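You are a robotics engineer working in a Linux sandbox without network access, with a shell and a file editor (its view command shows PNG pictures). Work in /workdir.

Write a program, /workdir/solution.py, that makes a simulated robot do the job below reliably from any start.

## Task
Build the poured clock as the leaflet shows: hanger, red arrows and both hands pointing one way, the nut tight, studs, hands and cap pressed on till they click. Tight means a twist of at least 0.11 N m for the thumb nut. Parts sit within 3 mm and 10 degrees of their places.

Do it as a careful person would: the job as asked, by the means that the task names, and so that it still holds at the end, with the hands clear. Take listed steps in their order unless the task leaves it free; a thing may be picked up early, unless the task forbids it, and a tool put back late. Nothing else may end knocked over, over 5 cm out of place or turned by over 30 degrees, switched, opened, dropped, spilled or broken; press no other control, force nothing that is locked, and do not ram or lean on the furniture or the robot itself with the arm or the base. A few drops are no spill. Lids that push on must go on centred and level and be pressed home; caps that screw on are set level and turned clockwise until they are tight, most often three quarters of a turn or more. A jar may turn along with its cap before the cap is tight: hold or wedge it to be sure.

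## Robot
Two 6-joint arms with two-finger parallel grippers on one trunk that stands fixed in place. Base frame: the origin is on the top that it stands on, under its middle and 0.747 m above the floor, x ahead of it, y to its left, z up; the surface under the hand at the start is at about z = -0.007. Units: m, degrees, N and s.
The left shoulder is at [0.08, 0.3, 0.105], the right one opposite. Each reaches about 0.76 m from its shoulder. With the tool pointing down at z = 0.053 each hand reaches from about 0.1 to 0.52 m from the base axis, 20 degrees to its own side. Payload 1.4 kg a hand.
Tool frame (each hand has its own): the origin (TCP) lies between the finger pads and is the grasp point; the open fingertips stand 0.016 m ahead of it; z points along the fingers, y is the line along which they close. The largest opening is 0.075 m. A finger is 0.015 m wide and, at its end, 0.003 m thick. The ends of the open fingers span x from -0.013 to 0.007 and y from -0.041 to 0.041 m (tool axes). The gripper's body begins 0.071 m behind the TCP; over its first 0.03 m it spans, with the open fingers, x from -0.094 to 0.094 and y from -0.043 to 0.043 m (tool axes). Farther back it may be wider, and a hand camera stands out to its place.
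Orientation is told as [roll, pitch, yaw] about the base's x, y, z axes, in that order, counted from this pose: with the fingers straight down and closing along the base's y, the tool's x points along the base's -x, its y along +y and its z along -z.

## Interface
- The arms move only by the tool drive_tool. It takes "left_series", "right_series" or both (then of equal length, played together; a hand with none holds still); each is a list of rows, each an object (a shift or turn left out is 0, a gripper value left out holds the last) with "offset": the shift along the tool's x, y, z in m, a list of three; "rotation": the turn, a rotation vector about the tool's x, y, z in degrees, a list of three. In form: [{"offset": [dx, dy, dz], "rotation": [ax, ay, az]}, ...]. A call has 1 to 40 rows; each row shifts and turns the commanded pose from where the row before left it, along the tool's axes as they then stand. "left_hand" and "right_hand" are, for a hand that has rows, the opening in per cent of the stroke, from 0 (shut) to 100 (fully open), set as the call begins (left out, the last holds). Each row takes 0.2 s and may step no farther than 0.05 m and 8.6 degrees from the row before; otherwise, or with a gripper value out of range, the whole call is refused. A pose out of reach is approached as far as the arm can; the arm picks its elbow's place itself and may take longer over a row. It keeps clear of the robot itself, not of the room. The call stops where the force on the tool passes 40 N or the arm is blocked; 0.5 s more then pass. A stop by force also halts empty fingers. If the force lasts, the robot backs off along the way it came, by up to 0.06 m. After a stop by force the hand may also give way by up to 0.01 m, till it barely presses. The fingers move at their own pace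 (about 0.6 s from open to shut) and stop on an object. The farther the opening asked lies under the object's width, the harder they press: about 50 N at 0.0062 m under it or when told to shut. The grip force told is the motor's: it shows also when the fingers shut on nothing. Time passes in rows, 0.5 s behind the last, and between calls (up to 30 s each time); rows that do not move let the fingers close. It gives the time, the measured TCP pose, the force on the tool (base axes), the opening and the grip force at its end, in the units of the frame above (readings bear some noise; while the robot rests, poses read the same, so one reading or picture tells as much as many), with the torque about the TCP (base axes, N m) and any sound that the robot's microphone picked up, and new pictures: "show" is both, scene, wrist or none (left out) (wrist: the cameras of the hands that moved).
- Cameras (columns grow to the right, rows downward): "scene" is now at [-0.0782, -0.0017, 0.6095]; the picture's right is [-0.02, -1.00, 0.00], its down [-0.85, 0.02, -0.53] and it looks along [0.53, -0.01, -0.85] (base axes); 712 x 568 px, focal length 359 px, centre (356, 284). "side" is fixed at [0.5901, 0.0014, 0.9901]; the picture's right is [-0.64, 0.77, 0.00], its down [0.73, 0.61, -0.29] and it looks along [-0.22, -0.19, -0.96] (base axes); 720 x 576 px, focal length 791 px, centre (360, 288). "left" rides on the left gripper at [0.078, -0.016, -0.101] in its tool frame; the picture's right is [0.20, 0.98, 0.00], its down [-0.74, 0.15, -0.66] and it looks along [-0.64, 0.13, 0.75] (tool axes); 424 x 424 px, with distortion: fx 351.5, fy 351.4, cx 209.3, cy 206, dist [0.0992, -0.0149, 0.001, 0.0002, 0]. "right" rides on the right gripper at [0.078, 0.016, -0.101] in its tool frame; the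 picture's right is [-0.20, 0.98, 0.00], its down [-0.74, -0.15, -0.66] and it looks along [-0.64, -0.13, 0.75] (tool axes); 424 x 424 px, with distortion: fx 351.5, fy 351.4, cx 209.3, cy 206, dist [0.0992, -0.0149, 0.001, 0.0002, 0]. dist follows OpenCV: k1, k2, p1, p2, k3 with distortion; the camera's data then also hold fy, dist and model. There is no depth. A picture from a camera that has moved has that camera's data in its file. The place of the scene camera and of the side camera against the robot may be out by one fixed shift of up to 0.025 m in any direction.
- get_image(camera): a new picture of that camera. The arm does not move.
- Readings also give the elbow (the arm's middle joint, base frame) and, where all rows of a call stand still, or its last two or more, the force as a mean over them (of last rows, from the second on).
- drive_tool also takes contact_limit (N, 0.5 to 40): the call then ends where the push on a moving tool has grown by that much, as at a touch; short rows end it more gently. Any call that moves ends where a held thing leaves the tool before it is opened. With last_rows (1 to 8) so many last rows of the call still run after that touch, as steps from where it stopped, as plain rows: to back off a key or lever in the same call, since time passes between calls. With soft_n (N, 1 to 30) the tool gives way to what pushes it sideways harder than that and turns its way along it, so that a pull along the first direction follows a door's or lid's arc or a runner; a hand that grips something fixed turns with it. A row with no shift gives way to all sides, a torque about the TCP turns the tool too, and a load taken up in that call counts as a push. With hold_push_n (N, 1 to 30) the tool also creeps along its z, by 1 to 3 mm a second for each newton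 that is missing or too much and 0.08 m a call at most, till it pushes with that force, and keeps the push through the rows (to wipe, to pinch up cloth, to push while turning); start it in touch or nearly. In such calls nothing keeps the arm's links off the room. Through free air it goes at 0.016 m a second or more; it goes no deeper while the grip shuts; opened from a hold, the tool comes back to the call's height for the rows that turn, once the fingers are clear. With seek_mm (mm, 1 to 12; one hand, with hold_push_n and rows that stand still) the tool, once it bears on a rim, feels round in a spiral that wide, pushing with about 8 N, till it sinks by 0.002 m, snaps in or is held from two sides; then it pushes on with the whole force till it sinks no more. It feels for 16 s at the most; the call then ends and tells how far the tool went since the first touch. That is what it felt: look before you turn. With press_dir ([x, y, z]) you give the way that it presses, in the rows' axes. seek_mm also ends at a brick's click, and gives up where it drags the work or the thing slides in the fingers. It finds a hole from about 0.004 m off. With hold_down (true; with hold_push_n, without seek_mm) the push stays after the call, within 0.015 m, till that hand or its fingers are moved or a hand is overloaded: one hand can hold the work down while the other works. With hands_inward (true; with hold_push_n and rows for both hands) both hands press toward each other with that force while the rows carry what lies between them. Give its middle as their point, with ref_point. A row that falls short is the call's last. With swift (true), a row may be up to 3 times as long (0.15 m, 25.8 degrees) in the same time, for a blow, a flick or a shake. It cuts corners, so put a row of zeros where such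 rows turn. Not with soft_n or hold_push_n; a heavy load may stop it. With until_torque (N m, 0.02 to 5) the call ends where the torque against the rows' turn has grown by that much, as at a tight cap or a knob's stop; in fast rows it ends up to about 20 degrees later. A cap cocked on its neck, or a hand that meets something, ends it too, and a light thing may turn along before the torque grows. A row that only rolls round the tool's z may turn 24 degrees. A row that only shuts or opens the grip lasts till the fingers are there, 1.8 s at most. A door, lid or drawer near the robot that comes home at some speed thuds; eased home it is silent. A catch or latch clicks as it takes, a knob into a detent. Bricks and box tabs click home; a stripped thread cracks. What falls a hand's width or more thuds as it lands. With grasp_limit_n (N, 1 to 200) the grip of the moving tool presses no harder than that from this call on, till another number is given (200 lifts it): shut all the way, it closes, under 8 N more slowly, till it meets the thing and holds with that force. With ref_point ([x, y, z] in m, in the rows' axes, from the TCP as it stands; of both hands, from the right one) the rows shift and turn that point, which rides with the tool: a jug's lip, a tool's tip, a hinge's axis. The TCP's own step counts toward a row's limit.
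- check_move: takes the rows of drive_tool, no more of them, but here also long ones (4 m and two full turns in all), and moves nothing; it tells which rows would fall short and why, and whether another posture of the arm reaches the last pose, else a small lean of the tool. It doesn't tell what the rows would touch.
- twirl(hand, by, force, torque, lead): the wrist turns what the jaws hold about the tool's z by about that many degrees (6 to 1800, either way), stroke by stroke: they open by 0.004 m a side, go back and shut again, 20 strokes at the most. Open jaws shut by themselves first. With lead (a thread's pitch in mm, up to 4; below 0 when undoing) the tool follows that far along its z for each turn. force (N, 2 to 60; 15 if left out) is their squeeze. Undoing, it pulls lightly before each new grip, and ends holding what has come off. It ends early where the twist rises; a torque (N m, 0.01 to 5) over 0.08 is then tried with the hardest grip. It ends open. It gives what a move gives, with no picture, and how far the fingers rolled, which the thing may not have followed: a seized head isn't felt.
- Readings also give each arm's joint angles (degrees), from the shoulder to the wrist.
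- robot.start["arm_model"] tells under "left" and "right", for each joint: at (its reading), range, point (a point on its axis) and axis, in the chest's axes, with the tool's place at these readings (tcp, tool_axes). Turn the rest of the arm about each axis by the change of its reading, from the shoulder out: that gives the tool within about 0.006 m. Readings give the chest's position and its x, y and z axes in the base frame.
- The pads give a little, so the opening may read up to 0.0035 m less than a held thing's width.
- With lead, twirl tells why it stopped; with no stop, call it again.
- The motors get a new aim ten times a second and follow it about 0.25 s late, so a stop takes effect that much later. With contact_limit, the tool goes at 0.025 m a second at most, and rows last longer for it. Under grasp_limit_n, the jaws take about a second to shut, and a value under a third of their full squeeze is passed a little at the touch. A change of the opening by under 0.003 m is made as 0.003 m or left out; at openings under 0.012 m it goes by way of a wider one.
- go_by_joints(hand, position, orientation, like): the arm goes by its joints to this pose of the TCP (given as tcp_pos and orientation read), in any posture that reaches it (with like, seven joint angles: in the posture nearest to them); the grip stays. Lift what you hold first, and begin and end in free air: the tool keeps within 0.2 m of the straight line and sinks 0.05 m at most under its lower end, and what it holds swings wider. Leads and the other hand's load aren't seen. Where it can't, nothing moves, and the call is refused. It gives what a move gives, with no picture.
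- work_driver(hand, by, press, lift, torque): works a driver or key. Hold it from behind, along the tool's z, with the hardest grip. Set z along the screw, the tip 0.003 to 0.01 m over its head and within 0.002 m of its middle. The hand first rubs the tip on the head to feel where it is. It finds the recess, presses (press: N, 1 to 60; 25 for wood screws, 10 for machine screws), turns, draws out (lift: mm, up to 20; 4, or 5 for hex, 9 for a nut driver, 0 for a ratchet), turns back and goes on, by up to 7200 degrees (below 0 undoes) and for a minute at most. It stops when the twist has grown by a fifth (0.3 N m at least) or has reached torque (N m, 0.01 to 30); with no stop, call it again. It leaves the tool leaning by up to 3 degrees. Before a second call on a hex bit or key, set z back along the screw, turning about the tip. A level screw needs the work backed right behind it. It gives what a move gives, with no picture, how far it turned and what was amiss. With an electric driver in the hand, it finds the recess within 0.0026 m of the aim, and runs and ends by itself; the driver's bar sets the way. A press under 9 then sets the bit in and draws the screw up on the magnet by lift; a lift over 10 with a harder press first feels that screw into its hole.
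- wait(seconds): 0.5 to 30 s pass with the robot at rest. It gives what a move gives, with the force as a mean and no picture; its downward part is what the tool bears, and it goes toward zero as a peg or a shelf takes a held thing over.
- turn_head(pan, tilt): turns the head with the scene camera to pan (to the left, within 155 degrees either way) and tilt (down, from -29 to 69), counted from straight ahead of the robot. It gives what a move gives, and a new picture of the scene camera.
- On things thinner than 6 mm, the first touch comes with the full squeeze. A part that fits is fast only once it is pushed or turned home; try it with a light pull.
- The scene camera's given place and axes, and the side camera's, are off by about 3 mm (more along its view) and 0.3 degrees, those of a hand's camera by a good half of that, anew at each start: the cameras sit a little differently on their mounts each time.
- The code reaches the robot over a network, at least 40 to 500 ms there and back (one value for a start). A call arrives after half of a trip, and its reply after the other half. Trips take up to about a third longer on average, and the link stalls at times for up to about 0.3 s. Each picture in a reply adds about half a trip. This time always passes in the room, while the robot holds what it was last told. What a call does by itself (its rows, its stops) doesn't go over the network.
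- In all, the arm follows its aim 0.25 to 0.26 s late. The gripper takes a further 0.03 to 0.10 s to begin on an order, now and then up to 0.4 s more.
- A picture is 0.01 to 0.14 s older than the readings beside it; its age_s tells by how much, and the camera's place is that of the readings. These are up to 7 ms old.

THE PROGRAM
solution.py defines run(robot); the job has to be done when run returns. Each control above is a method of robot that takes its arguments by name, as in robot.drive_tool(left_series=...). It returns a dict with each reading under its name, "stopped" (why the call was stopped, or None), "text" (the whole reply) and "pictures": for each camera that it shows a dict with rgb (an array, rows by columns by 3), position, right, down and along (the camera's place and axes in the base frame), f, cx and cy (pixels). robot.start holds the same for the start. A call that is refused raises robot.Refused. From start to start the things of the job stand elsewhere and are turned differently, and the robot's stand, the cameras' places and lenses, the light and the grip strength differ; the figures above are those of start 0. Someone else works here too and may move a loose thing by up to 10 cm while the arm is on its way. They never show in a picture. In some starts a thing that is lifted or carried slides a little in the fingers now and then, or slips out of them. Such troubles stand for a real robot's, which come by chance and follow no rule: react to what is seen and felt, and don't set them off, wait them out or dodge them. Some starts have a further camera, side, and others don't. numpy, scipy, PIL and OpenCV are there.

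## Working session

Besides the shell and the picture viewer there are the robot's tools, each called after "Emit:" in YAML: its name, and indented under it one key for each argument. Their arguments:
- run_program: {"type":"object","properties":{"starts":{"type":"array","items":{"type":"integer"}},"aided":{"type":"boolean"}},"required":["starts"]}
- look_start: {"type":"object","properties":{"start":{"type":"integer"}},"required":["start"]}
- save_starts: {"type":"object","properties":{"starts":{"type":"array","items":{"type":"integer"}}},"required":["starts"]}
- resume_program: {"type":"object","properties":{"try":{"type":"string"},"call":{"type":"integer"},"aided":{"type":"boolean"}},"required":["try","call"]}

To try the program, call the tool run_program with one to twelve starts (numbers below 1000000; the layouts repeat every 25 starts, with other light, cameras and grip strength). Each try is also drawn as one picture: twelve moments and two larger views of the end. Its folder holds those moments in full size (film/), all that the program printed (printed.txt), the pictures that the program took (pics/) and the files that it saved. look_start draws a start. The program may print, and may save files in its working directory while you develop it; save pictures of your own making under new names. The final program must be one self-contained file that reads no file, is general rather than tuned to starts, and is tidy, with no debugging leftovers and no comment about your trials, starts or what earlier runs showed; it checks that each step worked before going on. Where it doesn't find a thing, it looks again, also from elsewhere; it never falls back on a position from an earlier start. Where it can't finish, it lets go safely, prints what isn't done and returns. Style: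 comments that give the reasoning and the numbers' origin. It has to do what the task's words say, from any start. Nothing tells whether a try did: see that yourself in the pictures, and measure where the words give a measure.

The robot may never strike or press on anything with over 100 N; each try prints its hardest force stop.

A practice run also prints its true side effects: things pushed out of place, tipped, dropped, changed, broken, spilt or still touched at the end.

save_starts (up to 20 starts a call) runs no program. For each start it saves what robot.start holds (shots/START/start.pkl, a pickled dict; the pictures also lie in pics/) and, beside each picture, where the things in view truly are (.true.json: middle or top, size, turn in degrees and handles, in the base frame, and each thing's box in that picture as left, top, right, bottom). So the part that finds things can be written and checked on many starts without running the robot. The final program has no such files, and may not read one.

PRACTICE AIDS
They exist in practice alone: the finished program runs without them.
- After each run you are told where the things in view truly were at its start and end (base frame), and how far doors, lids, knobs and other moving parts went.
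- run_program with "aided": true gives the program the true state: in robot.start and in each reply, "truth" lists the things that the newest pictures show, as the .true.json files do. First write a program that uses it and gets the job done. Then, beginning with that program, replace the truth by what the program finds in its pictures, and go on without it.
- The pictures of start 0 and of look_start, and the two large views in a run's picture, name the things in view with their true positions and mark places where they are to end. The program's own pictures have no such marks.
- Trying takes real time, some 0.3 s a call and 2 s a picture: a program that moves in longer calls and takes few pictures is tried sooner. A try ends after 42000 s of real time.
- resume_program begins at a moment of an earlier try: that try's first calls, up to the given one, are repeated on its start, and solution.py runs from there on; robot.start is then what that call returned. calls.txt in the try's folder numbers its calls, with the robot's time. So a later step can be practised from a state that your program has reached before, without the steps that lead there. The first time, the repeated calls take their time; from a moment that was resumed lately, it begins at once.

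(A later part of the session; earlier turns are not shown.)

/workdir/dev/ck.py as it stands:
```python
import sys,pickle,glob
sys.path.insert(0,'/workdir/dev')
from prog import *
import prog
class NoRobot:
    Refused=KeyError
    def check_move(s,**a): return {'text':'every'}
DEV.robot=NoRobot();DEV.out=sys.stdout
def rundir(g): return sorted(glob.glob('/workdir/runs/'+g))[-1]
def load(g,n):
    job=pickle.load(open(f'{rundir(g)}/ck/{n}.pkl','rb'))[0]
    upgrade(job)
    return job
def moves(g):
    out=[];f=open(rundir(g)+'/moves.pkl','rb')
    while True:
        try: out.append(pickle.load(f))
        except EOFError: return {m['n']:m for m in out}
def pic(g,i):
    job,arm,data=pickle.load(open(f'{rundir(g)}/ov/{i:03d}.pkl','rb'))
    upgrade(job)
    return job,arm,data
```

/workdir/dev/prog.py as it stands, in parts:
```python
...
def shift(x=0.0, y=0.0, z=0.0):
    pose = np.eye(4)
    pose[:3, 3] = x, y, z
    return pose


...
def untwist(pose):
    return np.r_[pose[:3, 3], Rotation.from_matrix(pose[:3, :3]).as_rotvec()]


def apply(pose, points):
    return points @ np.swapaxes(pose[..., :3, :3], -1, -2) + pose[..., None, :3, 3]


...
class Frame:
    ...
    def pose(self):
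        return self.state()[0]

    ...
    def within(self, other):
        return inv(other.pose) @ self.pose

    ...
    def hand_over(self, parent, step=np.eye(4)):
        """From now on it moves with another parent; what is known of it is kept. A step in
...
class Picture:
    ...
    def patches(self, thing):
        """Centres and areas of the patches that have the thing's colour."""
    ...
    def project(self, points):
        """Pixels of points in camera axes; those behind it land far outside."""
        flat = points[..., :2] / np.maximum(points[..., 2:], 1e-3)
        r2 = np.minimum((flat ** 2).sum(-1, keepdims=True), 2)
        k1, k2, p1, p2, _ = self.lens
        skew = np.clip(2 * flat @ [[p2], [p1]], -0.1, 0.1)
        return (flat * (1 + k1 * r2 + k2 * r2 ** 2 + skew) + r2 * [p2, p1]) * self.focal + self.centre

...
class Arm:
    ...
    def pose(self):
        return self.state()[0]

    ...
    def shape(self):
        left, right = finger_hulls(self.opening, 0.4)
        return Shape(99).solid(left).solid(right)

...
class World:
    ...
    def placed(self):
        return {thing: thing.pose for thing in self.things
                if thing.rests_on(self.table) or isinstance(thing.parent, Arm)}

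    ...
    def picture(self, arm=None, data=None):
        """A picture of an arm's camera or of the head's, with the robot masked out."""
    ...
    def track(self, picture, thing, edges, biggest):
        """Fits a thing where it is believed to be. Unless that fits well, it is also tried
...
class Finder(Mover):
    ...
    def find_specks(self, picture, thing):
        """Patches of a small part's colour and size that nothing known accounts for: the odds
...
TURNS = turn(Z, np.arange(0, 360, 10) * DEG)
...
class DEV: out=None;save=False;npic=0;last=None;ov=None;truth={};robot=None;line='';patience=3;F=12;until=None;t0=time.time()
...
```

```bash
cd /workdir/dev; cat mo.py; sed -n 565,584p ../runs/080_start78/log.txt | cut -c1-200;  ./E mo.py 4 420 080_start78:160:210,150,70 :161:210,150,70 :162:210,150,70 :163:210,150,70 :164:210,150,70 :166:210,150,70 :167:210,150,70 :168:210,150,70 :169 :170 :171 :173
```

```text
"""mo.py cols size RUN:id[:cx,cy,half] ..."""
import sys,cv2,numpy as np,glob
cols,size=int(sys.argv[1]),int(sys.argv[2]);ims=[];run=None
for a in sys.argv[3:]:
    p=a.split(':');run=p[0] or run;im=cv2.imread(sorted(glob.glob(f'/workdir/runs/{run}'))[-1]+f'/ov/{int(p[1]):03d}.jpg')
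    if len(p)>2: x,y,h=[2*int(v) for v in p[2].split(',')];im=im[max(0,y-h):y+h,max(0,x-h):x+h]
    im=cv2.resize(im,(size,size),interpolation=cv2.INTER_AREA if im.shape[0]>size else cv2.INTER_CUBIC);cv2.putText(im,run[9:]+':'+p[1],(3,14),0,.5,(0,255,255));ims.append(im)
ims+=[0*ims[0]]*(-len(ims)%cols)
cv2.imwrite('/workdir/v/a.png',np.vstack([np.hstack(ims[i:i+cols]) for i in range(0,len(ims),cols)]))
  c428 r 4r at [ 357.3 -173.2   56. ] lag [2.6 2.3 3.4] F [ 0. -0. -0.] op 10.6   
  c429 r 3r at [ 357.3 -173.5   55.1] lag [0.8 0.7 1.3] F [ 1. -1. -1.] op 24.6 {'right_hand': 33.333333333333336}  
  c430 r 7r at [ 355.3 -173.8   91.3] lag [1.2 0.7 4.3] F [-0.  0. -1.] op 24.6   
   p157:  boar(256 0.97 0.9 m0.7) dial(104 0.88 0.9 m1.3) hour(47 0.81 0.8 m0.3) hour(46 0.89 0.7 m0.2) minu(42 0.86 0.9 m0.1) stud(44 0.82 0.7 m0.3) stud(45 0.84 0.7 m0.2) move(31 0.84 0.5 m2.4) hold
   TRUE stud [ 351. -175.   40.] z [33. 47.] yaw -87.0 tilt 0 | est [ 359.  -173.5   39.5] yaw -2.4 tilt 0.2
== put stud call 431 real 1128s cpu 52s
plan stud right lean 42 way 0 tip 0 cost 3.4 pick 1.5 2 stations
  c432 r 12r at [ 679.9 -195.5   50.8] lag [ 2.1  0.3 -0.5] F [-4. -1. -1.] op 30.8 {'right_hand': 41.333333333333336}  
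   p158:  stud!(46 0.61 0.9 m3.0) stud(49 0.96 0.8 m2.9)* boar(20 0.87 0.5 m2.3)
  c434 r 3r at [ 680.  -193.4   33.1] lag [2.  0.1 5.2] F [3. 1. 1.] op 22.7 {'right_hand': 30.666666666666668}  
   p159:  stud(50 1.00 0.3 m0.6) boar(29 0.93 0.5 m4.1) hour!(20 0.71 0.5 m2.0)
  c436 r 2r at [ 680.7 -192.2   23.9] lag [2.4 0.7 3.7] F [9. 1. 0.] op 22.7   
   p160:  stud(49 0.88 0.4 m1.0) boar!(25 0.72 0.8 m6.2) hour!(21 0.76 0.5 m4.7)
   miss [1.77 0.4  0.08]
  c438 r 2r at [ 683.2 -193.9   25.7] lag [ 0.6  1.2 -1.3] F [-8. -2. -2.] op 22.7   
   p161:  stud(52 0.96 0.3 m1.5) boar(24 1.00 0.8 m3.8) hour!(17 0.76 0.5 m1.5)
   miss [ 0.17 -0.08 -2.93]
  c440 r 2r at [ 682.2 -191.4   23.7] lag [ 0.5  0.9 -3.1] F [-2. -1. -0.] op 22.7   
   p162:  stud(48 0.83 0.4 m0.8) stud(50 0.86 0.4 m0.5) boar(26 1.00 0.8 m3.9) hour!(18 0.72 0.4 m1.5)
   miss [ 1.04 -0.16 -0.35]
```

View /workdir/v/a.png

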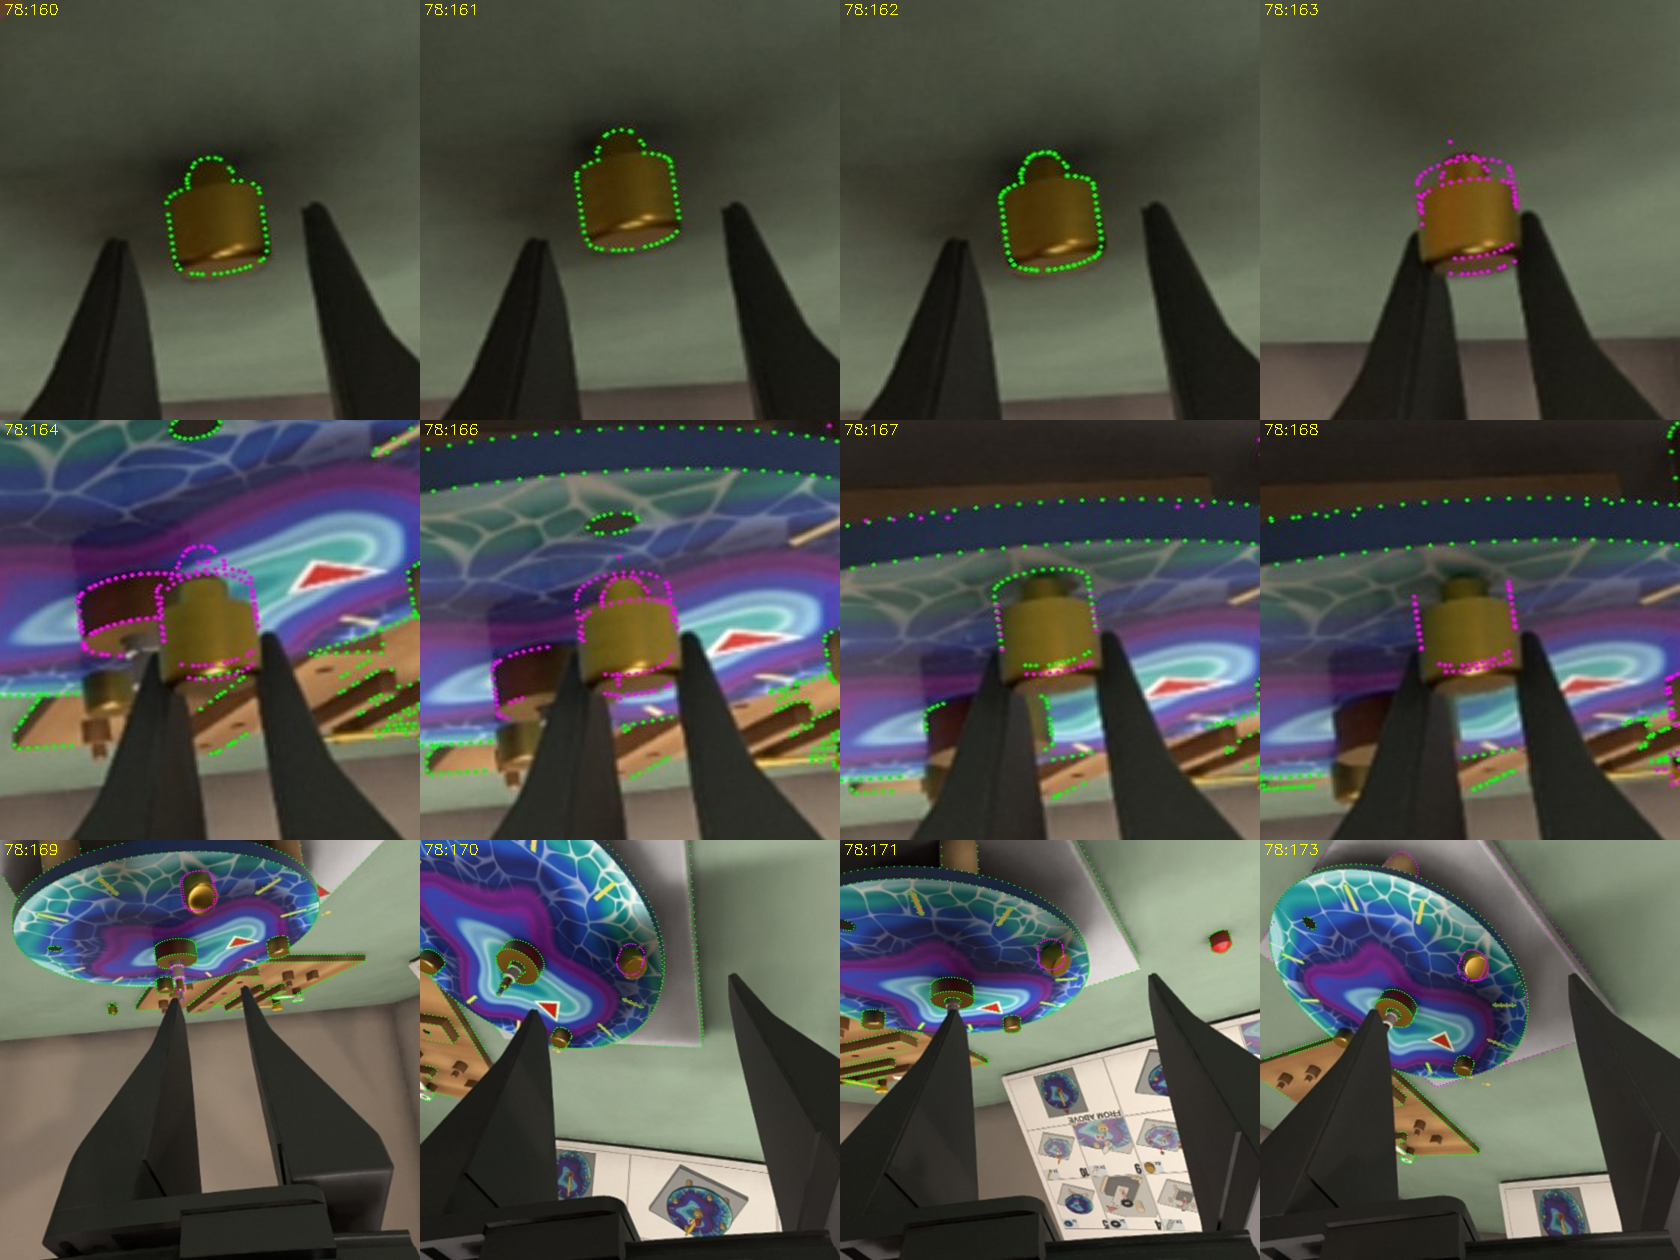

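```bash
cd /workdir; cat src/d_vision.py
```

```text
# ------------------------------------------------------------------ pictures

def ramp(value, zero, one):
    return np.clip((value - zero) / (one - zero), 0, 1)


def chroma(rgb):
    """Log ratios red/green and blue/green, which shade hardly changes, and log brightness."""
    level = cv2.GaussianBlur(rgb.astype(np.float32), (0, 0), 0.7) + 6
    red, green, blue = np.moveaxis(np.log(level), -1, 0)
    return np.dstack([red - green, blue - green, np.log(level.mean(2))])


def table_colour(rgb):
    """The green top is the reference that takes out a camera's colour cast. A cast trades
    red for blue, so the sum of both ratios still tells green from grey."""
    pixels = chroma(rgb)[::3, ::3].reshape(-1, 3)
    red, blue, light = pixels.T
    green = (abs(red + blue + 0.29) < 0.13) & (abs(red - blue) < 0.55) & (light > 4.2)
    return np.median(pixels[green], 0) if green.mean() > 0.06 else None


class Picture:
    def __init__(self, data, camera, reference):
        self.rgb, self.camera = data["rgb"], camera
        self.size = np.array(self.rgb.shape[1::-1])
        self.focal = np.array([data["f"], data.get("fy", data["f"])])
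        self.centre = np.array([data["cx"], data["cy"]])
        self.lens = np.array(data.get("dist", np.zeros(5)), float)
        self.clear = np.ones(self.rgb.shape[:2], np.uint8)      # 0 where the robot is in the way
        # The square root evens out the grain; colour counts half as much again as brightness.
        root = np.sqrt(self.rgb.astype(np.float32) + 4)
        self.tone = 1.5 * root - 0.5 * root.mean(2, keepdims=True)
        red, blue, light = np.moveaxis(chroma(self.rgb) - np.float32(reference), -1, 0)
        self.layers = {0: np.dstack([*self.classes(red, blue, light), *self.edge_field()])}
        glint = cv2.getStructuringElement(cv2.MORPH_ELLIPSE, (7, 7))        # glints have no tint
        self.tints = {name: cv2.morphologyEx(tint, cv2.MORPH_CLOSE, glint)
                      for name, tint in (("stud", 0.5 * red - blue), ("cap", red.copy()))}

    def classes(self, red, blue, light):
        """Membership of each colour class; the limits lie midway between the kit's colours."""
        neutral = np.hypot(red - 0.12, blue - 0.15)
        paling = 0 if isinstance(self.camera.parent, Arm) else 0.14     # of a stud seen from afar
        return [ramp(np.hypot(red, blue), 0.12, 0.06),
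                ramp(neutral, 0.11, 0.05) * ramp(light, -0.55, -0.25),
                ramp(neutral, 0.2, 0.12) * ramp(light, -0.25, -0.55),
                ramp(np.hypot(red - 0.13, blue - 0.07), 0.12, 0.06) * ramp(light, -0.45, -0.1),
                ramp(red - blue, 0.35, 0.5) * ramp(red, 0.8, 0.6) * ramp(blue, -0.65, -0.45),
                ramp(paling - blue - 0.5 * red, 0.29, 0.44) * ramp(red + paling, 0.89, 0.74),
                ramp(red, 0.5, 0.8) * ramp(blue, -0.35, -0.15) * ramp(red - blue, 0.2, 0.45),
                ramp(np.maximum(blue - 0.05, -red), 0.18, 0.35)]

    def edge_field(self):
        """Thin edges as vectors of twice their angle: blurred, lines stay and texture cancels."""
        smooth = cv2.GaussianBlur(self.tone, (0, 0), 0.9)
        dx, dy = cv2.Sobel(smooth, -1, 1, 0) / 8, cv2.Sobel(smooth, -1, 0, 1) / 8
        cosine, sine = (dx * dx - dy * dy).sum(2), 2 * (dx * dy).sum(2)
        power = np.hypot(cosine, sine) + 1e-9
        strength = np.sqrt(power)
        weight = ramp(strength, 0.06, 0.25) * ramp(
            strength / cv2.dilate(strength, np.ones((3, 3))), 0.6, 1.0) / power
        return cosine * weight, sine * weight

    def patches(self, thing):
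        """Centres and areas of the patches that have the thing's colour."""
        member = self.layers[0][..., int(thing.shape.spots[0, 3])] * self.clear
        _, labels, _, centres = cv2.connectedComponentsWithStats(
            cv2.morphologyEx(np.uint8(member > 0.3), cv2.MORPH_CLOSE, np.ones((3, 3))))
        areas = np.bincount(labels.ravel(), member.ravel())
        keep = np.flatnonzero(areas[1:] > 1.5) + 1
        return centres[keep], areas[keep]

    def project(self, points):
        """Pixels of points in camera axes; those behind it land far outside."""
        flat = points[..., :2] / np.maximum(points[..., 2:], 1e-3)
        r2 = np.minimum((flat ** 2).sum(-1, keepdims=True), 2)
        k1, k2, p1, p2, _ = self.lens
        skew = np.clip(2 * flat @ [[p2], [p1]], -0.1, 0.1)
        return (flat * (1 + k1 * r2 + k2 * r2 ** 2 + skew) + r2 * [p2, p1]) * self.focal + self.centre

    def on_level(self, pixels, z):
        """Where the pixels' rays meet a level plane, in base axes."""
        flat = cv2.undistortPoints(((pixels - self.centre) / self.focal)[:, None], np.eye(3),
                                   self.lens)[:, 0]
        pose = self.camera.pose
        rays = np.c_[flat, np.ones(len(flat))] @ pose[:3, :3].T
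        return pose[:3, 3] + rays * ((z - pose[2, 3]) / np.minimum(rays[:, 2:], -1e-3))

    def shows(self, pixels, masked=True):
        inside = ((pixels > 3) & (pixels < self.size - 4)).all(-1)
        if not masked:
            return inside
        cell = np.where(inside[..., None], pixels + 0.5, 0).astype(int)
        return inside & (self.clear[cell[..., 1], cell[..., 0]] > 0)

    def sample(self, pixels, layer, blur):
        """Values of the colour classes (0 to 7) or of the edge field (8, 9), blurred."""
        if blur not in self.layers:
            full = self.layers[0] * self.clear[..., None]
            small = full if blur < 3 else cv2.blur(full, (3, 3))[::2, ::2]
            self.layers[blur] = cv2.GaussianBlur(small, (0, 0), blur if blur < 3 else blur / 2)
        inside = self.shows(pixels, False)
        cell = np.where(inside[..., None], pixels / (1 if blur < 3 else 2) + 0.5, 0).astype(int)
        return self.layers[blur][cell[..., 1], cell[..., 0], layer] * inside

    def along_edge(self, pixels, normals, blur):
        """How much edge there is at the pixels that runs across the normals."""
        nx, ny = normals.T
        return (self.sample(pixels, 8, blur) * (nx * nx - ny * ny)
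                + self.sample(pixels, 9, blur) * 2 * nx * ny)

    def colour_match(self, poses, spots, blur):
        pixels = self.project(apply(poses, spots[:, :3]))
        return self.sample(pixels, spots[:, 3].astype(int), blur) @ spots[:, 4]

    def cover(self, knob):
        """How much more of a knob's silhouette has its tint than has not, in mm squared."""
        pose, inside = knob.within(self.camera), np.zeros_like(self.clear)
        for _, corners in knob.shape.solids:
            self.fill(inside, apply(pose, corners), 1)
        tint = self.tints[knob.name]
        ground = np.percentile(tint[cv2.dilate(inside, np.ones((15, 15))) > 0], 25)
        member = ramp(tint[inside & self.clear > 0] - ground, 0.15, 0.5)
        return (2 * member - 1).sum() * ((pose @ [*knob.shape.middle, 1])[Z] / self.focal[0]) ** 2

    def fill(self, mask, corners, value):
        """Paints a convex solid, given in camera axes, into the mask."""
        pixels = np.clip(self.project(corners), -3000, 3000).round().astype(np.int32)
        cv2.fillConvexPoly(mask, cv2.convexHull(pixels), value)

    def nearest_edges(self, pixels, normals, reach):
        """For each pixel the offset along its normal to a near, strong edge, and its strength."""
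        steps = np.arange(-reach - 1.5, reach + 1.6, 0.5)
        line = pixels[:, None] + steps[:, None] * normals[:, None]
        tone = sum(cv2.remap(self.tone, np.float32(line + k * normals[:, None, ::-1] * [-1, 1]),
                             None, cv2.INTER_CUBIC, borderMode=cv2.BORDER_REPLICATE)
                   for k in (-1, 0, 1))
        # The square root would draw an edge to its dark side, so it is undone to locate one.
        contrast, slope = (norm(t[:, 3:-1] - t[:, 1:-3] + (t[:, 4:] - t[:, :-4]) / 2, axis=2) / 6
                           for t in (tone, tone ** 2))
        before, here, after = slope[:, :-2], slope[:, 1:-1], slope[:, 2:]
        contrast, steps = contrast[:, 1:-1], steps[3:-3]
        peak = (here >= before) & (here > after) & (contrast > 0.2)
        merit = peak * np.minimum(contrast, 1.5) * np.exp(-0.5 * (steps / (0.6 * reach)) ** 2)
        best = np.arange(len(pixels)), merit.argmax(1)
        curve = np.minimum(before[best] - 2 * here[best] + after[best], -1e-6)
        offset = steps[best[1]] + peak[best] * 0.25 * (before[best] - after[best]) / curve
        found = pixels + offset[:, None] * normals
        return offset, np.minimum(contrast[best], 1) * peak[best] * (self.along_edge(found, normals, 0) >= 0)

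    def tint_edges(self, name, pixels, normals, reach):
        """The same for the edge of a knob's tint, which shade does not disturb."""
        outward = np.sign(((pixels - pixels.mean(0)) * normals).sum(1))
        steps = np.arange(-reach - 2, reach + 2.1, 0.5)
        line = pixels[:, None] + np.outer(outward, steps)[..., None] * normals[:, None]
        tint = cv2.remap(self.tints[name], np.float32(line), None, cv2.INTER_LINEAR,
                         borderMode=cv2.BORDER_REPLICATE)
        tint -= tint.min(1, keepdims=True)
        rise = np.clip(tint.max(1, keepdims=True), 0.3, 0.8)
        inside = ramp(tint / rise, 0.3, 0.7)
        offsets = outward * (steps[0] - 0.25 + inside.sum(1) / 2)
        # Against a dark ground the tint spreads by a pixel; a sharp edge there corrects that.
        nudges, sharp = self.nearest_edges(pixels + offsets[:, None] * normals, normals, 1.5)
        return offsets + 0.8 * nudges * (sharp > 0), inside[:, 0] * (1 - inside[:, -1])


def hidden(points, eye, blockers):
    """Which points (base axes) are hidden from the eye by (shape, pose) pairs."""
    out = np.zeros(len(points), bool)
    rays = points - eye
    rays /= norm(rays, axis=1, keepdims=True)
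    for shape, pose in blockers:
        size = norm(shape.corners, axis=1).max()
        near = np.flatnonzero(norm(np.cross(rays, pose[:3, 3] - eye), axis=1) < size)
        ends = apply(inv(pose), np.r_[points[near], [eye]])
        for planes, _ in shape.solids if len(near) else []:
            height = ends @ planes[:, :3].T + planes[:, 3] + 0.15
            start, end = height[:-1], height[-1]
            cut = start / (start - end + 1e-9)
            enter = np.where(start > 0, np.where(end > 0, 9, cut), 0).max(1)
            leave = np.where(end > 0, np.where(start > 0, -9, cut), 1).min(1)
            out[near] |= enter < leave
    return out


class Outline:
    """The edge points and colour spots of a thing that a picture should show."""

    def __init__(self, picture, thing, blockers):
        self.picture, self.thing = picture, thing
        pose, eye = thing.pose, picture.camera.pose[:3, 3]
        # A held thing lies partly before the fingers, so their mask won't do for it.
        masked = thing.parent is not picture.camera.parent
        blockers = [(other.shape, place) for other, place in blockers.items()
                    if other is not thing or len(thing.shape.solids) > 1]
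        if not masked and thing.shape.solids:
            blockers.append((thing.parent.shape, thing.parent.pose))
        edges = thing.shape.edges
        sight = apply(inv(pose), eye[None]) - edges[:, :3]
        left, right = (sight * edges[:, 6:9]).sum(1) > 0, (sight * edges[:, 9:12]).sum(1) > 0
        plain = (sight * (edges[:, 6:9] + edges[:, 9:12])).sum(1) > 0.7 * norm(sight, axis=1)
        edges = edges[(left ^ right) | (plain & (edges[:, 12] > 0))]    # not at a grazing angle
        self.by_tint = thing.name in KNOBS and masked and thing.root.name != "holder"
        if self.by_tint:                # only the silhouette counts
            beside = apply(pose, edges[:, :3] + 0.2 * (edges[:, 6:9] + edges[:, 9:12]))
            edges = edges[~hidden(2 * beside - eye, eye, [(thing.shape, pose)])]
        pixels = picture.project(apply(thing.within(picture.camera), edges[:, :3]))
        # Points closer than 2.5 pixels would tell the same.
        keep = np.unique(np.floor(pixels / 2.5) @ [1, 1e4], return_index=True)[1]
        keep = keep[picture.shows(pixels[keep], masked)]
        self.edges = edges[keep][~hidden(apply(pose, edges[keep, :3]), eye, blockers)]
        spots = thing.shape.spots[:None if len(self.edges) else 0]
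        self.spots = spots[~hidden(apply(pose, spots[:, :3]), eye, blockers)]

    def trace(self, pose):
        """Pixels and normals of the edge points, and the pixels' slopes for the thing's twist."""
        points, project = self.edges[:, :3], self.picture.project
        pixels = project(apply(pose, points))
        along = project(apply(pose, points + 0.01 * self.edges[:, 3:6])) - pixels
        normals = along[:, ::-1] * [1, -1] / (norm(along, axis=1, keepdims=True) + 1e-12)
        slopes = (project(apply(pose @ twist(1e-5 * np.eye(6)), points)) - pixels) / 1e-5
        return pixels, normals, np.moveaxis(slopes, 0, -1)

    def colour_share(self):
        """How well the spots in view have their colours; a half if there are none."""
        pose = self.thing.within(self.picture.camera)
        spots = self.spots[self.picture.shows(self.picture.project(apply(pose, self.spots[:, :3])))]
        return ((self.picture.colour_match(pose, spots, 0) + 0.05)
                / (np.maximum(spots[:, 4], 0).sum() + 0.1))


def rough_fit(outline, riders, random, span):
    """Where the doubt spans several pixels, tries poses drawn from it against ever less
    blurred edges and colours, within some span (mm and degrees). What rides on the thing
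    helps. Gives the change of the mean."""
    picture, thing = outline.picture, outline.thing
    pose, slopes = thing.seen_from(picture.camera)
    cov = slopes @ thing.belief.cov @ slopes.T + np.diag(doubt(0.01, 0.01, 0.01, 0.01) ** 2)
    root = np.linalg.cholesky(inv(inv(cov) + np.diag(doubt(span, 99, 99, span) ** -2)))
    flow = outline.trace(pose)[2].reshape(-1, 6) @ root / np.sqrt(len(outline.edges))
    _, sizes, modes = np.linalg.svd(flow, full_matrices=False)
    if sizes[0] < 1.2:
        return 0
    modes = modes @ root.T
    points, normals, spots = [], [], []
    parts = [outline] + [rider for rider in riders if len(rider.edges)]
    for part in parts:
        local = part.thing.within(thing)
        points.append(apply(local, part.edges[:, :3]))
        normals.append(part.trace(pose @ local)[1])
        spots.append(np.c_[apply(local, part.spots[:, :3]), part.spots[:, 3:]])
    points, normals, spots = (np.concatenate(a) for a in (points, normals, spots))
    some = random.permutation(len(points))[:160]
    count = int(np.clip(40 * np.prod(np.hypot(1, sizes / 6)), 300, 2500))
    draws = random.normal(0, 1.3, (count, 6))
    draws[0] = 0
    for blur in (7, 4, 4, 2, 2, 1)[0 if sizes[0] > 12 else 2 if sizes[0] > 4 else 3:]:
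        poses = pose @ twist(draws @ modes)
        pixels = picture.project(apply(poses, points[some]))
        merit = (picture.along_edge(pixels, normals[some], blur).mean(1) * (1 + 1.2 * blur)
                 + picture.colour_match(poses, spots, blur) / (1 + len(parts))
                 - 0.004 * (draws ** 2).sum(1))
        best = draws[np.argsort(-merit)[:count // 30]]
        nudge = random.normal(0, 1, (count // 2, 6)) / np.hypot(1.5, sizes / (0.5 * blur))
        draws = np.r_[best, np.resize(best, nudge.shape) + nudge]
    return thing.belief.cov @ slopes.T @ inv(cov) @ (best[0] @ modes)


def fine_fit(outline, prior):
    """Pulls the outline onto the picture's edges, as an iterated Kalman update from the mean
    prior. Gives the share of the points that then lie on an edge."""
    picture, thing, belief = outline.picture, outline.thing, outline.thing.belief
    for reach in (4, 3, 2, 1.5):
        pose, slopes = thing.seen_from(picture.camera)
        pixels, normals, flow = outline.trace(pose)
        offsets, strength = (picture.tint_edges(thing.name, pixels, normals, reach) if outline.by_tint
                             else picture.nearest_edges(pixels, normals, reach))
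        rows = np.einsum("nk,nkj->nj", normals, flow)
        misses = offsets + rows @ slopes @ (belief.mean - prior)
        # Blur makes a thing look 0.3 pixels bigger or smaller; that is not taken for distance.
        swell = ((pixels - pixels.mean(0)) * normals).sum(1)
        swell *= 0.3 / (swell.std() + abs(swell.mean()) + 1e-6)
        left = offsets
        for _ in range(3):
            # Edges are found within 0.4 pixels, but only some 60 of them err independently.
            weights = strength / (1 + (left / (0.25 * reach)) ** 2) / (1 + len(rows) / 60) / 0.16
            system = np.c_[swell, rows, misses] * np.sqrt(weights)[:, None]
            small = np.linalg.qr(np.r_[system, np.eye(1, 8), np.zeros((7, 8))], mode="r")[1:7, 1:]
            change = belief.gain(small[:, :6] @ slopes) @ small[:, 6]
            left = misses - rows @ slopes @ change
        belief.mean = prior + change
    belief.mean = prior
    belief.update(small[:, :6] @ slopes, small[:, 6])
    return np.mean((abs(left) < (1 if outline.by_tint else 0.8)) & (strength > 0))
```

```bash
cd /workdir/dev; ./E <<'X'
from ck import *
for i in (180,182,183,184):
    job,arm,data=pic('080_start78',i)
    if not arm: continue
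    p=job.picture(arm,data);job.last=p
    s=[x for x in job.studs if not x.parent]
    if not s: print(i,'none');continue
    s=s[0]
    print(i,[(u.round(),a) for u,a in zip(*p.patches(s))][:14])
    print('  ',[(round(o,1),q.round()) for o,q in job.find_specks(p,s)])
    pt=np.array([282,-182,44.])
    d=job.kit['dial'];hs=[(d.pose@TURNS[k]@shift(0,60,13))[:3,3] for k in (0,9,18,27)]
    print('  holes',[(h.round(),p.project(apply(inv(p.camera.pose),h[None]))[0].round()) for h in hs])
X
```

```text
180 [(array([127.,  70.]), np.float64(154.101896812208)), (array([143.,  65.]), np.float64(72.3525008559227)), (array([155.,  74.]), np.float64(114.97272628545761)), (array([116.,  73.]), np.float64(3.174820154905319)), (array([168.,  77.]), np.float64(15.373100310564041)), (array([179.,  79.]), np.float64(18.963472932577133)), (array([186.,  86.]), np.float64(7.747603118419647)), (array([178.,  91.]), np.float64(81.58674743771553)), (array([191.,  92.]), np.float64(39.08715155720711)), (array([199.,  95.]), np.float64(5.073238044977188)), (array([ 38., 106.]), np.float64(11.793542683124542)), (array([194., 104.]), np.float64(66.44199302792549)), (array([215., 115.]), np.float64(291.52771781384945)), (array([228., 110.]), np.float64(10.906554102897644))]
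   [(np.float64(2.2), array([ 250., -229.,   47.])), (np.float64(2.9), array([ 247., -221.,   47.])), (np.float64(2.4), array([ 251., -214.,   47.])), (np.float64(3.4), array([ 258., -194.,   47.])), (np.float64(2.8), array([ 266., -191.,   47.])), (np.float64(2.7), array([ 276., -162.,   47.])), (np.float64(3.1), array([ 348., -274.,   47.])), (np.float64(2.6), array([ 373., -281.,   19.])), (np.float64(1.7), array([ 384., -284.,    7.]))]
  holes [(array([ 360., -174.,   45.]), array([198., 219.])), (array([ 275., -177.,   45.]), array([214., 120.])), (array([ 278., -261.,   45.]), array([ 66., 111.])), (array([ 363., -258.,   45.]), array([ 82., 220.]))]
182 [(array([233., 108.]), np.float64(91.66307073831558)), (array([214., 113.]), np.float64(186.2274076109752)), (array([173., 120.]), np.float64(228.27594152092934)), (array([197., 114.]), np.float64(3.150880992412567)), (array([246., 119.]), np.float64(175.07073152065277)), (array([142., 125.]), np.float64(472.93435394763947)), (array([188., 118.]), np.float64(19.288101464509964)), (array([202., 117.]), np.float64(7.891571402549744)), (array([260., 122.]), np.float64(29.25305688381195)), (array([272., 124.]), np.float64(31.40588602423668)), (array([279., 132.]), np.float64(12.534871309995651)), (array([269., 137.]), np.float64(115.97551706433296)), (array([284., 138.]), np.float64(54.18442785739899)), (array([115., 147.]), np.float64(33.85662740468979))]
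   [(np.float64(3.0), array([ 246., -221.,   47.])), (np.float64(2.3), array([ 250., -229.,   47.])), (np.float64(2.1), array([ 256., -248.,   47.])), (np.float64(2.3), array([ 250., -214.,   47.])), (np.float64(1.3), array([ 261., -261.,   47.])), (np.float64(3.4), array([ 257., -194.,   47.])), (np.float64(2.9), array([ 264., -191.,   47.]))]
  holes [(array([ 359., -173.,   45.]), array([271., 274.])), (array([ 275., -177.,   45.]), array([307., 171.])), (array([ 278., -262.,   45.]), array([141., 156.])), (array([ 363., -258.,   45.]), array([144., 266.]))]
183 [(array([27., 13.]), np.float64(4.444394916296005)), (array([360.,  26.]), np.float64(13.78691479563713)), (array([15., 36.]), np.float64(16.131200164556503)), (array([186.,  83.]), np.float64(1490.7633337453008)), (array([29., 95.]), np.float64(20.787143647670746)), (array([ 44., 112.]), np.float64(43.323700070381165)), (array([201., 123.]), np.float64(593.0861888229847)), (array([334., 118.]), np.float64(48.53078839182854)), (array([ 63., 134.]), np.float64(79.1958444416523)), (array([ 78., 152.]), np.float64(24.16605371236801)), (array([ 95., 158.]), np.float64(328.050748327747)), (array([307., 154.]), np.float64(10.62275418639183)), (array([261., 174.]), np.float64(271.932672532741)), (array([232., 220.]), np.float64(9.58025774359703))]
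   [(np.float64(3.1), array([ 356., -292.,   19.])), (np.float64(1.1), array([ 335., -210.,   47.])), (np.float64(3.0), array([ 336., -138.,   19.])), (np.float64(3.1), array([ 351., -274.,   47.])), (np.float64(2.5), array([ 368., -284.,   19.])), (np.float64(1.6), array([ 375., -289.,    7.]))]
  holes [(array([ 360., -173.,   45.]), array([265., 174.])), (array([ 275., -177.,   45.]), array([317., -24.])), (array([ 278., -262.,   45.]), array([ 70., -58.])), (array([ 363., -258.,   45.]), array([ 99., 158.]))]
184 [(array([183., 108.]), np.float64(190.46938242204487)), (array([201., 104.]), np.float64(95.67187651991844)), (array([144., 115.]), np.float64(225.560146600008)), (array([165., 111.]), np.float64(2.868979036808014)), (array([171., 112.]), np.float64(7.945583552122116)), (array([215., 114.]), np.float64(166.39706283807755)), (array([119., 117.]), np.float64(147.298225492239)), (array([229., 118.]), np.float64(27.05584290623665)), (array([241., 120.]), np.float64(32.93692162632942)), (array([ 97., 129.]), np.float64(8.706753134727478)), (array([249., 127.]), np.float64(11.481740266084671)), (array([239., 133.]), np.float64(109.95370748639107)), (array([254., 134.]), np.float64(58.747327983379364)), (array([ 85., 142.]), np.float64(43.88849547505379))]
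   [(np.float64(2.3), array([ 250., -228.,   47.])), (np.float64(3.0), array([ 246., -220.,   47.])), (np.float64(2.1), array([ 256., -246.,   47.])), (np.float64(2.4), array([ 250., -214.,   47.])), (np.float64(2.5), array([ 258., -257.,   47.])), (np.float64(3.3), array([ 257., -193.,   47.])), (np.float64(2.9), array([ 274., -162.,   47.])), (np.float64(2.7), array([ 328., -203.,   47.]))]
  holes [(array([ 360., -173.,   45.]), array([248., 272.])), (array([ 275., -177.,   45.]), array([278., 168.])), (array([ 278., -262.,   45.]), array([111., 151.])), (array([ 363., -258.,   45.]), array([120., 262.]))]
```

```bash
cd /workdir/dev; grep -n "BRASS\|GOLD" ../src/b_shapes.py | cut -c1-160; ./E <<'X'
from ck import *
job,arm,data=pic('080_start78',180)
p=job.picture(arm,data)
s=[x for x in job.studs if not x.parent][0]
for o,pose in job.placed().items():
    sp=o.shape.spots[(o.shape.spots[:,3]==s.shape.spots[0,3])&(o.shape.spots[:,4]>0),:3]
    if len(sp): print(o.name,norm(p.project(apply(inv(p.camera.pose)@pose,sp))-[215,115],axis=1).min())
for i in (163,164,165,166):
  for dz in (0,1,2,3,4,5):
    job,arm,data=pic('080_start78',i)
    p=job.picture(arm,data);s=arm.held
    s.hand_over(arm,shift(z=dz));l=s.within(arm)
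    DEV.line='';m=job.track(p,s,50,False)
    print(i,dz,DEV.line,round(m,2),(untwist(inv(l)@s.within(arm))*[1,1,1,57,57,57]+[0,0,dz,0,0,0]))
X
```

```text
3:TABLE, GREY, DARK, PAPER, WOOD, GOLD, RED, BLUE = range(8)      # colour classes
143:    shape.colour(GOLD, circle(124, corners=12) @ turn(Z, 15 * DEG)[:2, :2], 5, 0.01)
157:    shape.colour(GOLD, [0, 0], 25, 0.01)
169:    return shape.colour(GOLD, circle(16, corners=8), 8).colour(GOLD, circle(40, corners=8), 4, -0.7)
237:    "minute hand": hand_shape(4.2, 4.4, 47.6, 68, GOLD),
238:    "stud": knob_shape([(12, 4.6), (12, 12.2), (11.1, 13.3), (9, 13.7)], GOLD)
dial 5.808421401635653
movement 87.94183296371386
thumb nut 81.58236918822982
minute hand 287.51380341148086
stud 157.56208848210315
stud 93.47908183582544
stud 373.61786696304637
163 0  stud!(36 0.49 0.3 m2.4) stud!(33 0.39 0.8 m0.9) 0.0 [ 0.  0. -0. -0.  0. -0.]
163 1  stud(41 0.66 0.3 m1.9) stud!(33 0.27 0.7 m0.8) 0.81 [ 0.48 -0.15  2.76  0.01 -1.3  -0.05]
163 2  stud(43 0.65 0.3 m1.5) stud!(35 0.36 0.7 m1.4) 0.8 [-0.21 -0.07  2.85  0.6  -1.22 -0.05]
163 3  stud!(41 0.63 0.3 m1.3) stud!(35 0.43 0.7 m1.5) 0.0 [-0. -0.  3. -0.  0. -0.]
163 4  stud(42 0.76 0.3 m1.6) stud(43 0.77 0.4 m1.1) 0.91 [-1.3  -0.03  3.08  0.68 -0.74 -0.04]
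163 5  stud(46 0.76 0.3 m2.2) stud(41 0.88 0.5 m1.4)* 1.03 [ 0.14 -0.08  2.95  1.7  -4.41  0.66]
164 0  stud!(46 0.35 0.7 m0.7) stud!(44 0.55 0.7 m2.3) 0.0 [-0. -0.  0. -0.  0. -0.]
164 1  stud!(40 0.57 0.5 m1.5) stud!(35 0.40 0.6 m1.3) 0.0 [-0. -0.  1. -0.  0. -0.]
164 2  stud!(43 0.51 0.3 m1.1) stud!(33 0.49 0.7 m0.9) 0.0 [-0. -0.  2. -0.  0. -0.]
164 3  stud!(40 0.45 0.3 m1.1) stud!(35 0.46 0.7 m1.3) 0.0 [ 0.  0.  3. -0.  0. -0.]
164 4  stud!(42 0.48 0.3 m1.6) stud!(37 0.49 0.7 m2.3) 0.0 [-0. -0.  4. -0.  0. -0.]
164 5  stud!(39 0.59 0.3 m2.1) stud!(38 0.53 0.7 m2.4) 0.0 [ 0.  0.  5. -0.  0. -0.]
165 0  stud!(41 0.63 0.3 m2.3) stud!(34 0.44 0.7 m0.6) 0.0 [ 0.  0.  0.  0. -0. -0.]
165 1  stud(40 0.68 0.3 m1.5) stud!(35 0.41 0.7 m0.9) 0.82 [ 0.26 -0.2   2.43  0.74 -0.62 -0.01]
165 2  stud(41 0.78 0.3 m1.2) stud!(34 0.49 0.7 m1.1) 0.93 [-0.26 -0.16  2.63  0.74 -0.73 -0.  ]
165 3  stud(40 0.70 0.3 m1.0) stud!(38 0.50 0.7 m1.5) 0.85 [-0.66 -0.11  2.69  0.75 -0.33 -0.  ]
165 4  stud(42 0.81 0.2 m1.6) stud!(34 0.50 0.7 m1.7) 0.96 [-1.14 -0.03  2.94  0.77 -0.64 -0.02]
165 5  stud(42 0.88 0.2 m2.1) 1.03 [-1.63 -0.06  3.02  0.49 -0.32  0.01]
166 0  stud!(39 0.54 0.2 m2.4) stud!(35 0.39 0.7 m1.6) 0.0 [ 0.  0. -0. -0.  0. -0.]
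166 1  stud!(41 0.63 0.2 m1.8) stud!(33 0.52 0.7 m0.6) 0.0 [ 0. -0.  1. -0.  0. -0.]
166 2  stud!(40 0.65 0.2 m1.3) stud!(34 0.48 0.7 m1.9) 0.0 [-0. -0.  2. -0.  0. -0.]
166 3  stud(41 0.68 0.2 m1.4) stud!(34 0.34 0.6 m3.2) 0.83 [-0.77 -0.04  2.93  0.77 -0.88 -0.02]
166 4  stud(43 0.77 0.2 m1.7) stud(39 0.79 0.3 m1.2) 0.92 [-1.19 -0.01  3.05  0.85 -0.79 -0.01]
166 5  stud(43 0.77 0.2 m2.3) stud(39 0.72 0.3 m1.4) 0.92 [-1.69 -0.    3.18  0.88 -0.7  -0.01]
```

```bash
cd /workdir/dev; grep -n -A16 "^def knob_shape" ../src/b_shapes.py; sed -n 232,261p ../src/b_shapes.py; grep -n -A8 "def colour" ../src/b_shapes.py; ls *.py; grep -n -A22 "def put" ../src/c_belief.py
```

```text
189:def knob_shape(profile, kind):
190-    """A stud or the cap: 12 mm wide and round."""
191-    top = profile[-1][1]
192-    shape = Shape(1).lathe(profile).colour(kind, circle(5, corners=6), top)
193-    shape.colour(kind, circle(10, corners=6), profile[0][1])
194-    return shape.colour(kind, circle(30, corners=8), top - 5, -0.7)
195-
196-
197-def leaflet_shape():
198-    """An A3 sheet that leans back on its foot; the origin is under its front edge."""
199-    foot, top = box(-210, 210, 0, 136), box(-210, 210, 134, 136)
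200-    shape = Shape(6).loft([(foot, 0, False), (top, 265, False)])
201-    shape.solid(np.r_[at_height(box(-210, 210, 0, 195), 0), at_height(foot, 3)])
202-    for part in (0.07, 0.36, 0.65, 0.94):
203-        y, z = [134 * part - 1], 265 * part
204-        shape.colour(PAPER, grid(np.linspace(-195, 195, 7), y), z, 0.25)
205-        shape.colour(PAPER, grid((-232, 232), y), z, -0.08)
    "movement": movement_shape(), "leaflet": leaflet_shape(), "hanger": hanger_shape(),
    "puck": Shape(3).prism(circle(76, corners=64), 0, 35).colour(WOOD, circle(50, corners=8), 35),
    "rubber washer": washer_shape(24, 3, DARK), "steel washer": washer_shape(20, 1.6, GREY),
    "thumb nut": nut_shape(),
    "hour hand": hand_shape(6, 6.4, 27.7, 40, GREY),
    "minute hand": hand_shape(4.2, 4.4, 47.6, 68, GOLD),
    "stud": knob_shape([(12, 4.6), (12, 12.2), (11.1, 13.3), (9, 13.7)], GOLD)
    .lathe([(3.5, 0), (6, 1.8), (6, 4.6)]),
    "cap": knob_shape([(12, 0), (12, 9), (6, 12.2)], RED),
}
KNOBS = ("stud", "cap")
ROUND = KNOBS + ("rubber washer", "steel washer", "thumb nut")
PRESSED = KNOBS + ("hour hand", "minute hand")
# The leaflet's steps in their order. For each part: the height of its seat on what takes it
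# (the nut's is the top of the thread), the height over that below which it has passed every
# edge on which it can catch, and the height at which the hand aims.
SEATS = {"movement": (12, 2.5, -2), "hanger": (17.1, 9, 4.5), "rubber washer": (18.3, 11, 5),
         "dial": (21.2, 15, 12.5), "steel washer": (26.2, 7, 4), "thumb nut": (33.5, 2.8, -2),
         "stud": (0.4, 2.4, -3), "hour hand": (39, 4, -2), "minute hand": (45.4, 4.2, -2),
         "cap": (52.2, 2.5, -3)}
NUT_DOWN = 27.7                         # the nut's height on the movement when it is tight


def resting_poses(thing):
    """How a thing can rest on a level face: upright, and a knob also on its side or head."""
    if thing.name not in KNOBS:
        return [np.eye(4)]
    height = thing.shape.corners[:, Z].max()
    return [np.eye(4), shift(z=6) @ turn(Y, np.pi / 2) @ shift(z=-height / 2),
            shift(z=height) @ turn(Y, np.pi)]
90:    def colour(self, kind, points, z, weight=1.0):
91-        points = at_height(np.reshape(points, (-1, 2)), z)
92-        rest = np.tile([kind, weight / len(points)], (len(points), 1))
93-        self.spots = np.r_[self.spots, np.c_[points, rest]]
94-        return self
95-
96-    def arrow(self, half_width, base, tip, z, weight):
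97-        outline = np.array([[-half_width, base], [half_width, base], [0, tip]])
98-        return self.mark(outline, z).colour(RED, 0.3 * outline + 0.7 * outline.mean(0), z, weight)
armfit.py
avg_side.py
bc.py
bs.py
bs2.py
build.py
cam.py
ck.py
clr.py
colors.py
dialba.py
e.py
ed.py
far.py
final_v1.py
final_v2.py
fing.py
fingba.py
fingba2.py
geo.py
geoba.py
gr.py
hooks.py
k1.py
k2.py
k3.py
k4.py
kd.py
ke.py
ki.py
kin.py
lay.py
lf.py
lint.py
live.py
m1.py
m10.py
m11.py
m12.py
m2.py
m3.py
m4.py
m5.py
m6.py
m7.py
m8.py
m9.py
mo.py
mont.py
mv.py
mv2.py
off.py
old_handling.py
ov.py
ov2.py
p_j4.py
prog.py
r1.py
r2.py
rl.py
runs.py
s4.py
s5.py
step.py
step2.py
step3.py
t1.py
t_ba.py
t_cls.py
t_cm.py
t_dial.py
t_gam.py
t_gold.py
t_head.py
t_id.py
t_id2.py
t_ly.py
t_map.py
t_map2.py
t_plan.py
t_self.py
t_self2.py
t_shaft.py
t_spin.py
t_steel.py
t_top.py
te.py
truth.py
vs.py
z1.py
z2.py
z3.py
72:    def put(self, parent, local, sigmas):
73-        """Forgets where it was."""
74-        self.parent, self.local = parent, local
75-        self.belief.fade(self.index, 0, sigmas)
76-
77-    def loosen(self, sigmas, axes=None):
78-        """Adds doubt along its own axes, or along those of another pose."""
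79-        modes = adjoint(np.eye(4) if axes is None else inv(self.pose) @ axes) * sigmas
80-        self.belief.cov = self.belief.cov.copy()
81-        self.belief.cov[np.ix_(self.index, self.index)] += modes @ modes.T
82-
83-    def hand_over(self, parent, step=np.eye(4)):
84-        """From now on it moves with another parent; what is known of it is kept. A step in
85-        its own axes corrects a pose that was taken for a look-alike."""
86-        local, slopes = self.seen_from(parent)
87-        self.parent, self.local = parent, local @ step
88-        change = np.eye(len(self.belief.mean))
89-        change[self.index] = adjoint(inv(step)) @ slopes
90-        self.belief.cov = change @ self.belief.cov @ change.T
91-        self.belief.mean = self.belief.mean.copy()
92-        self.belief.mean[self.index] = 0
93-
94-
```

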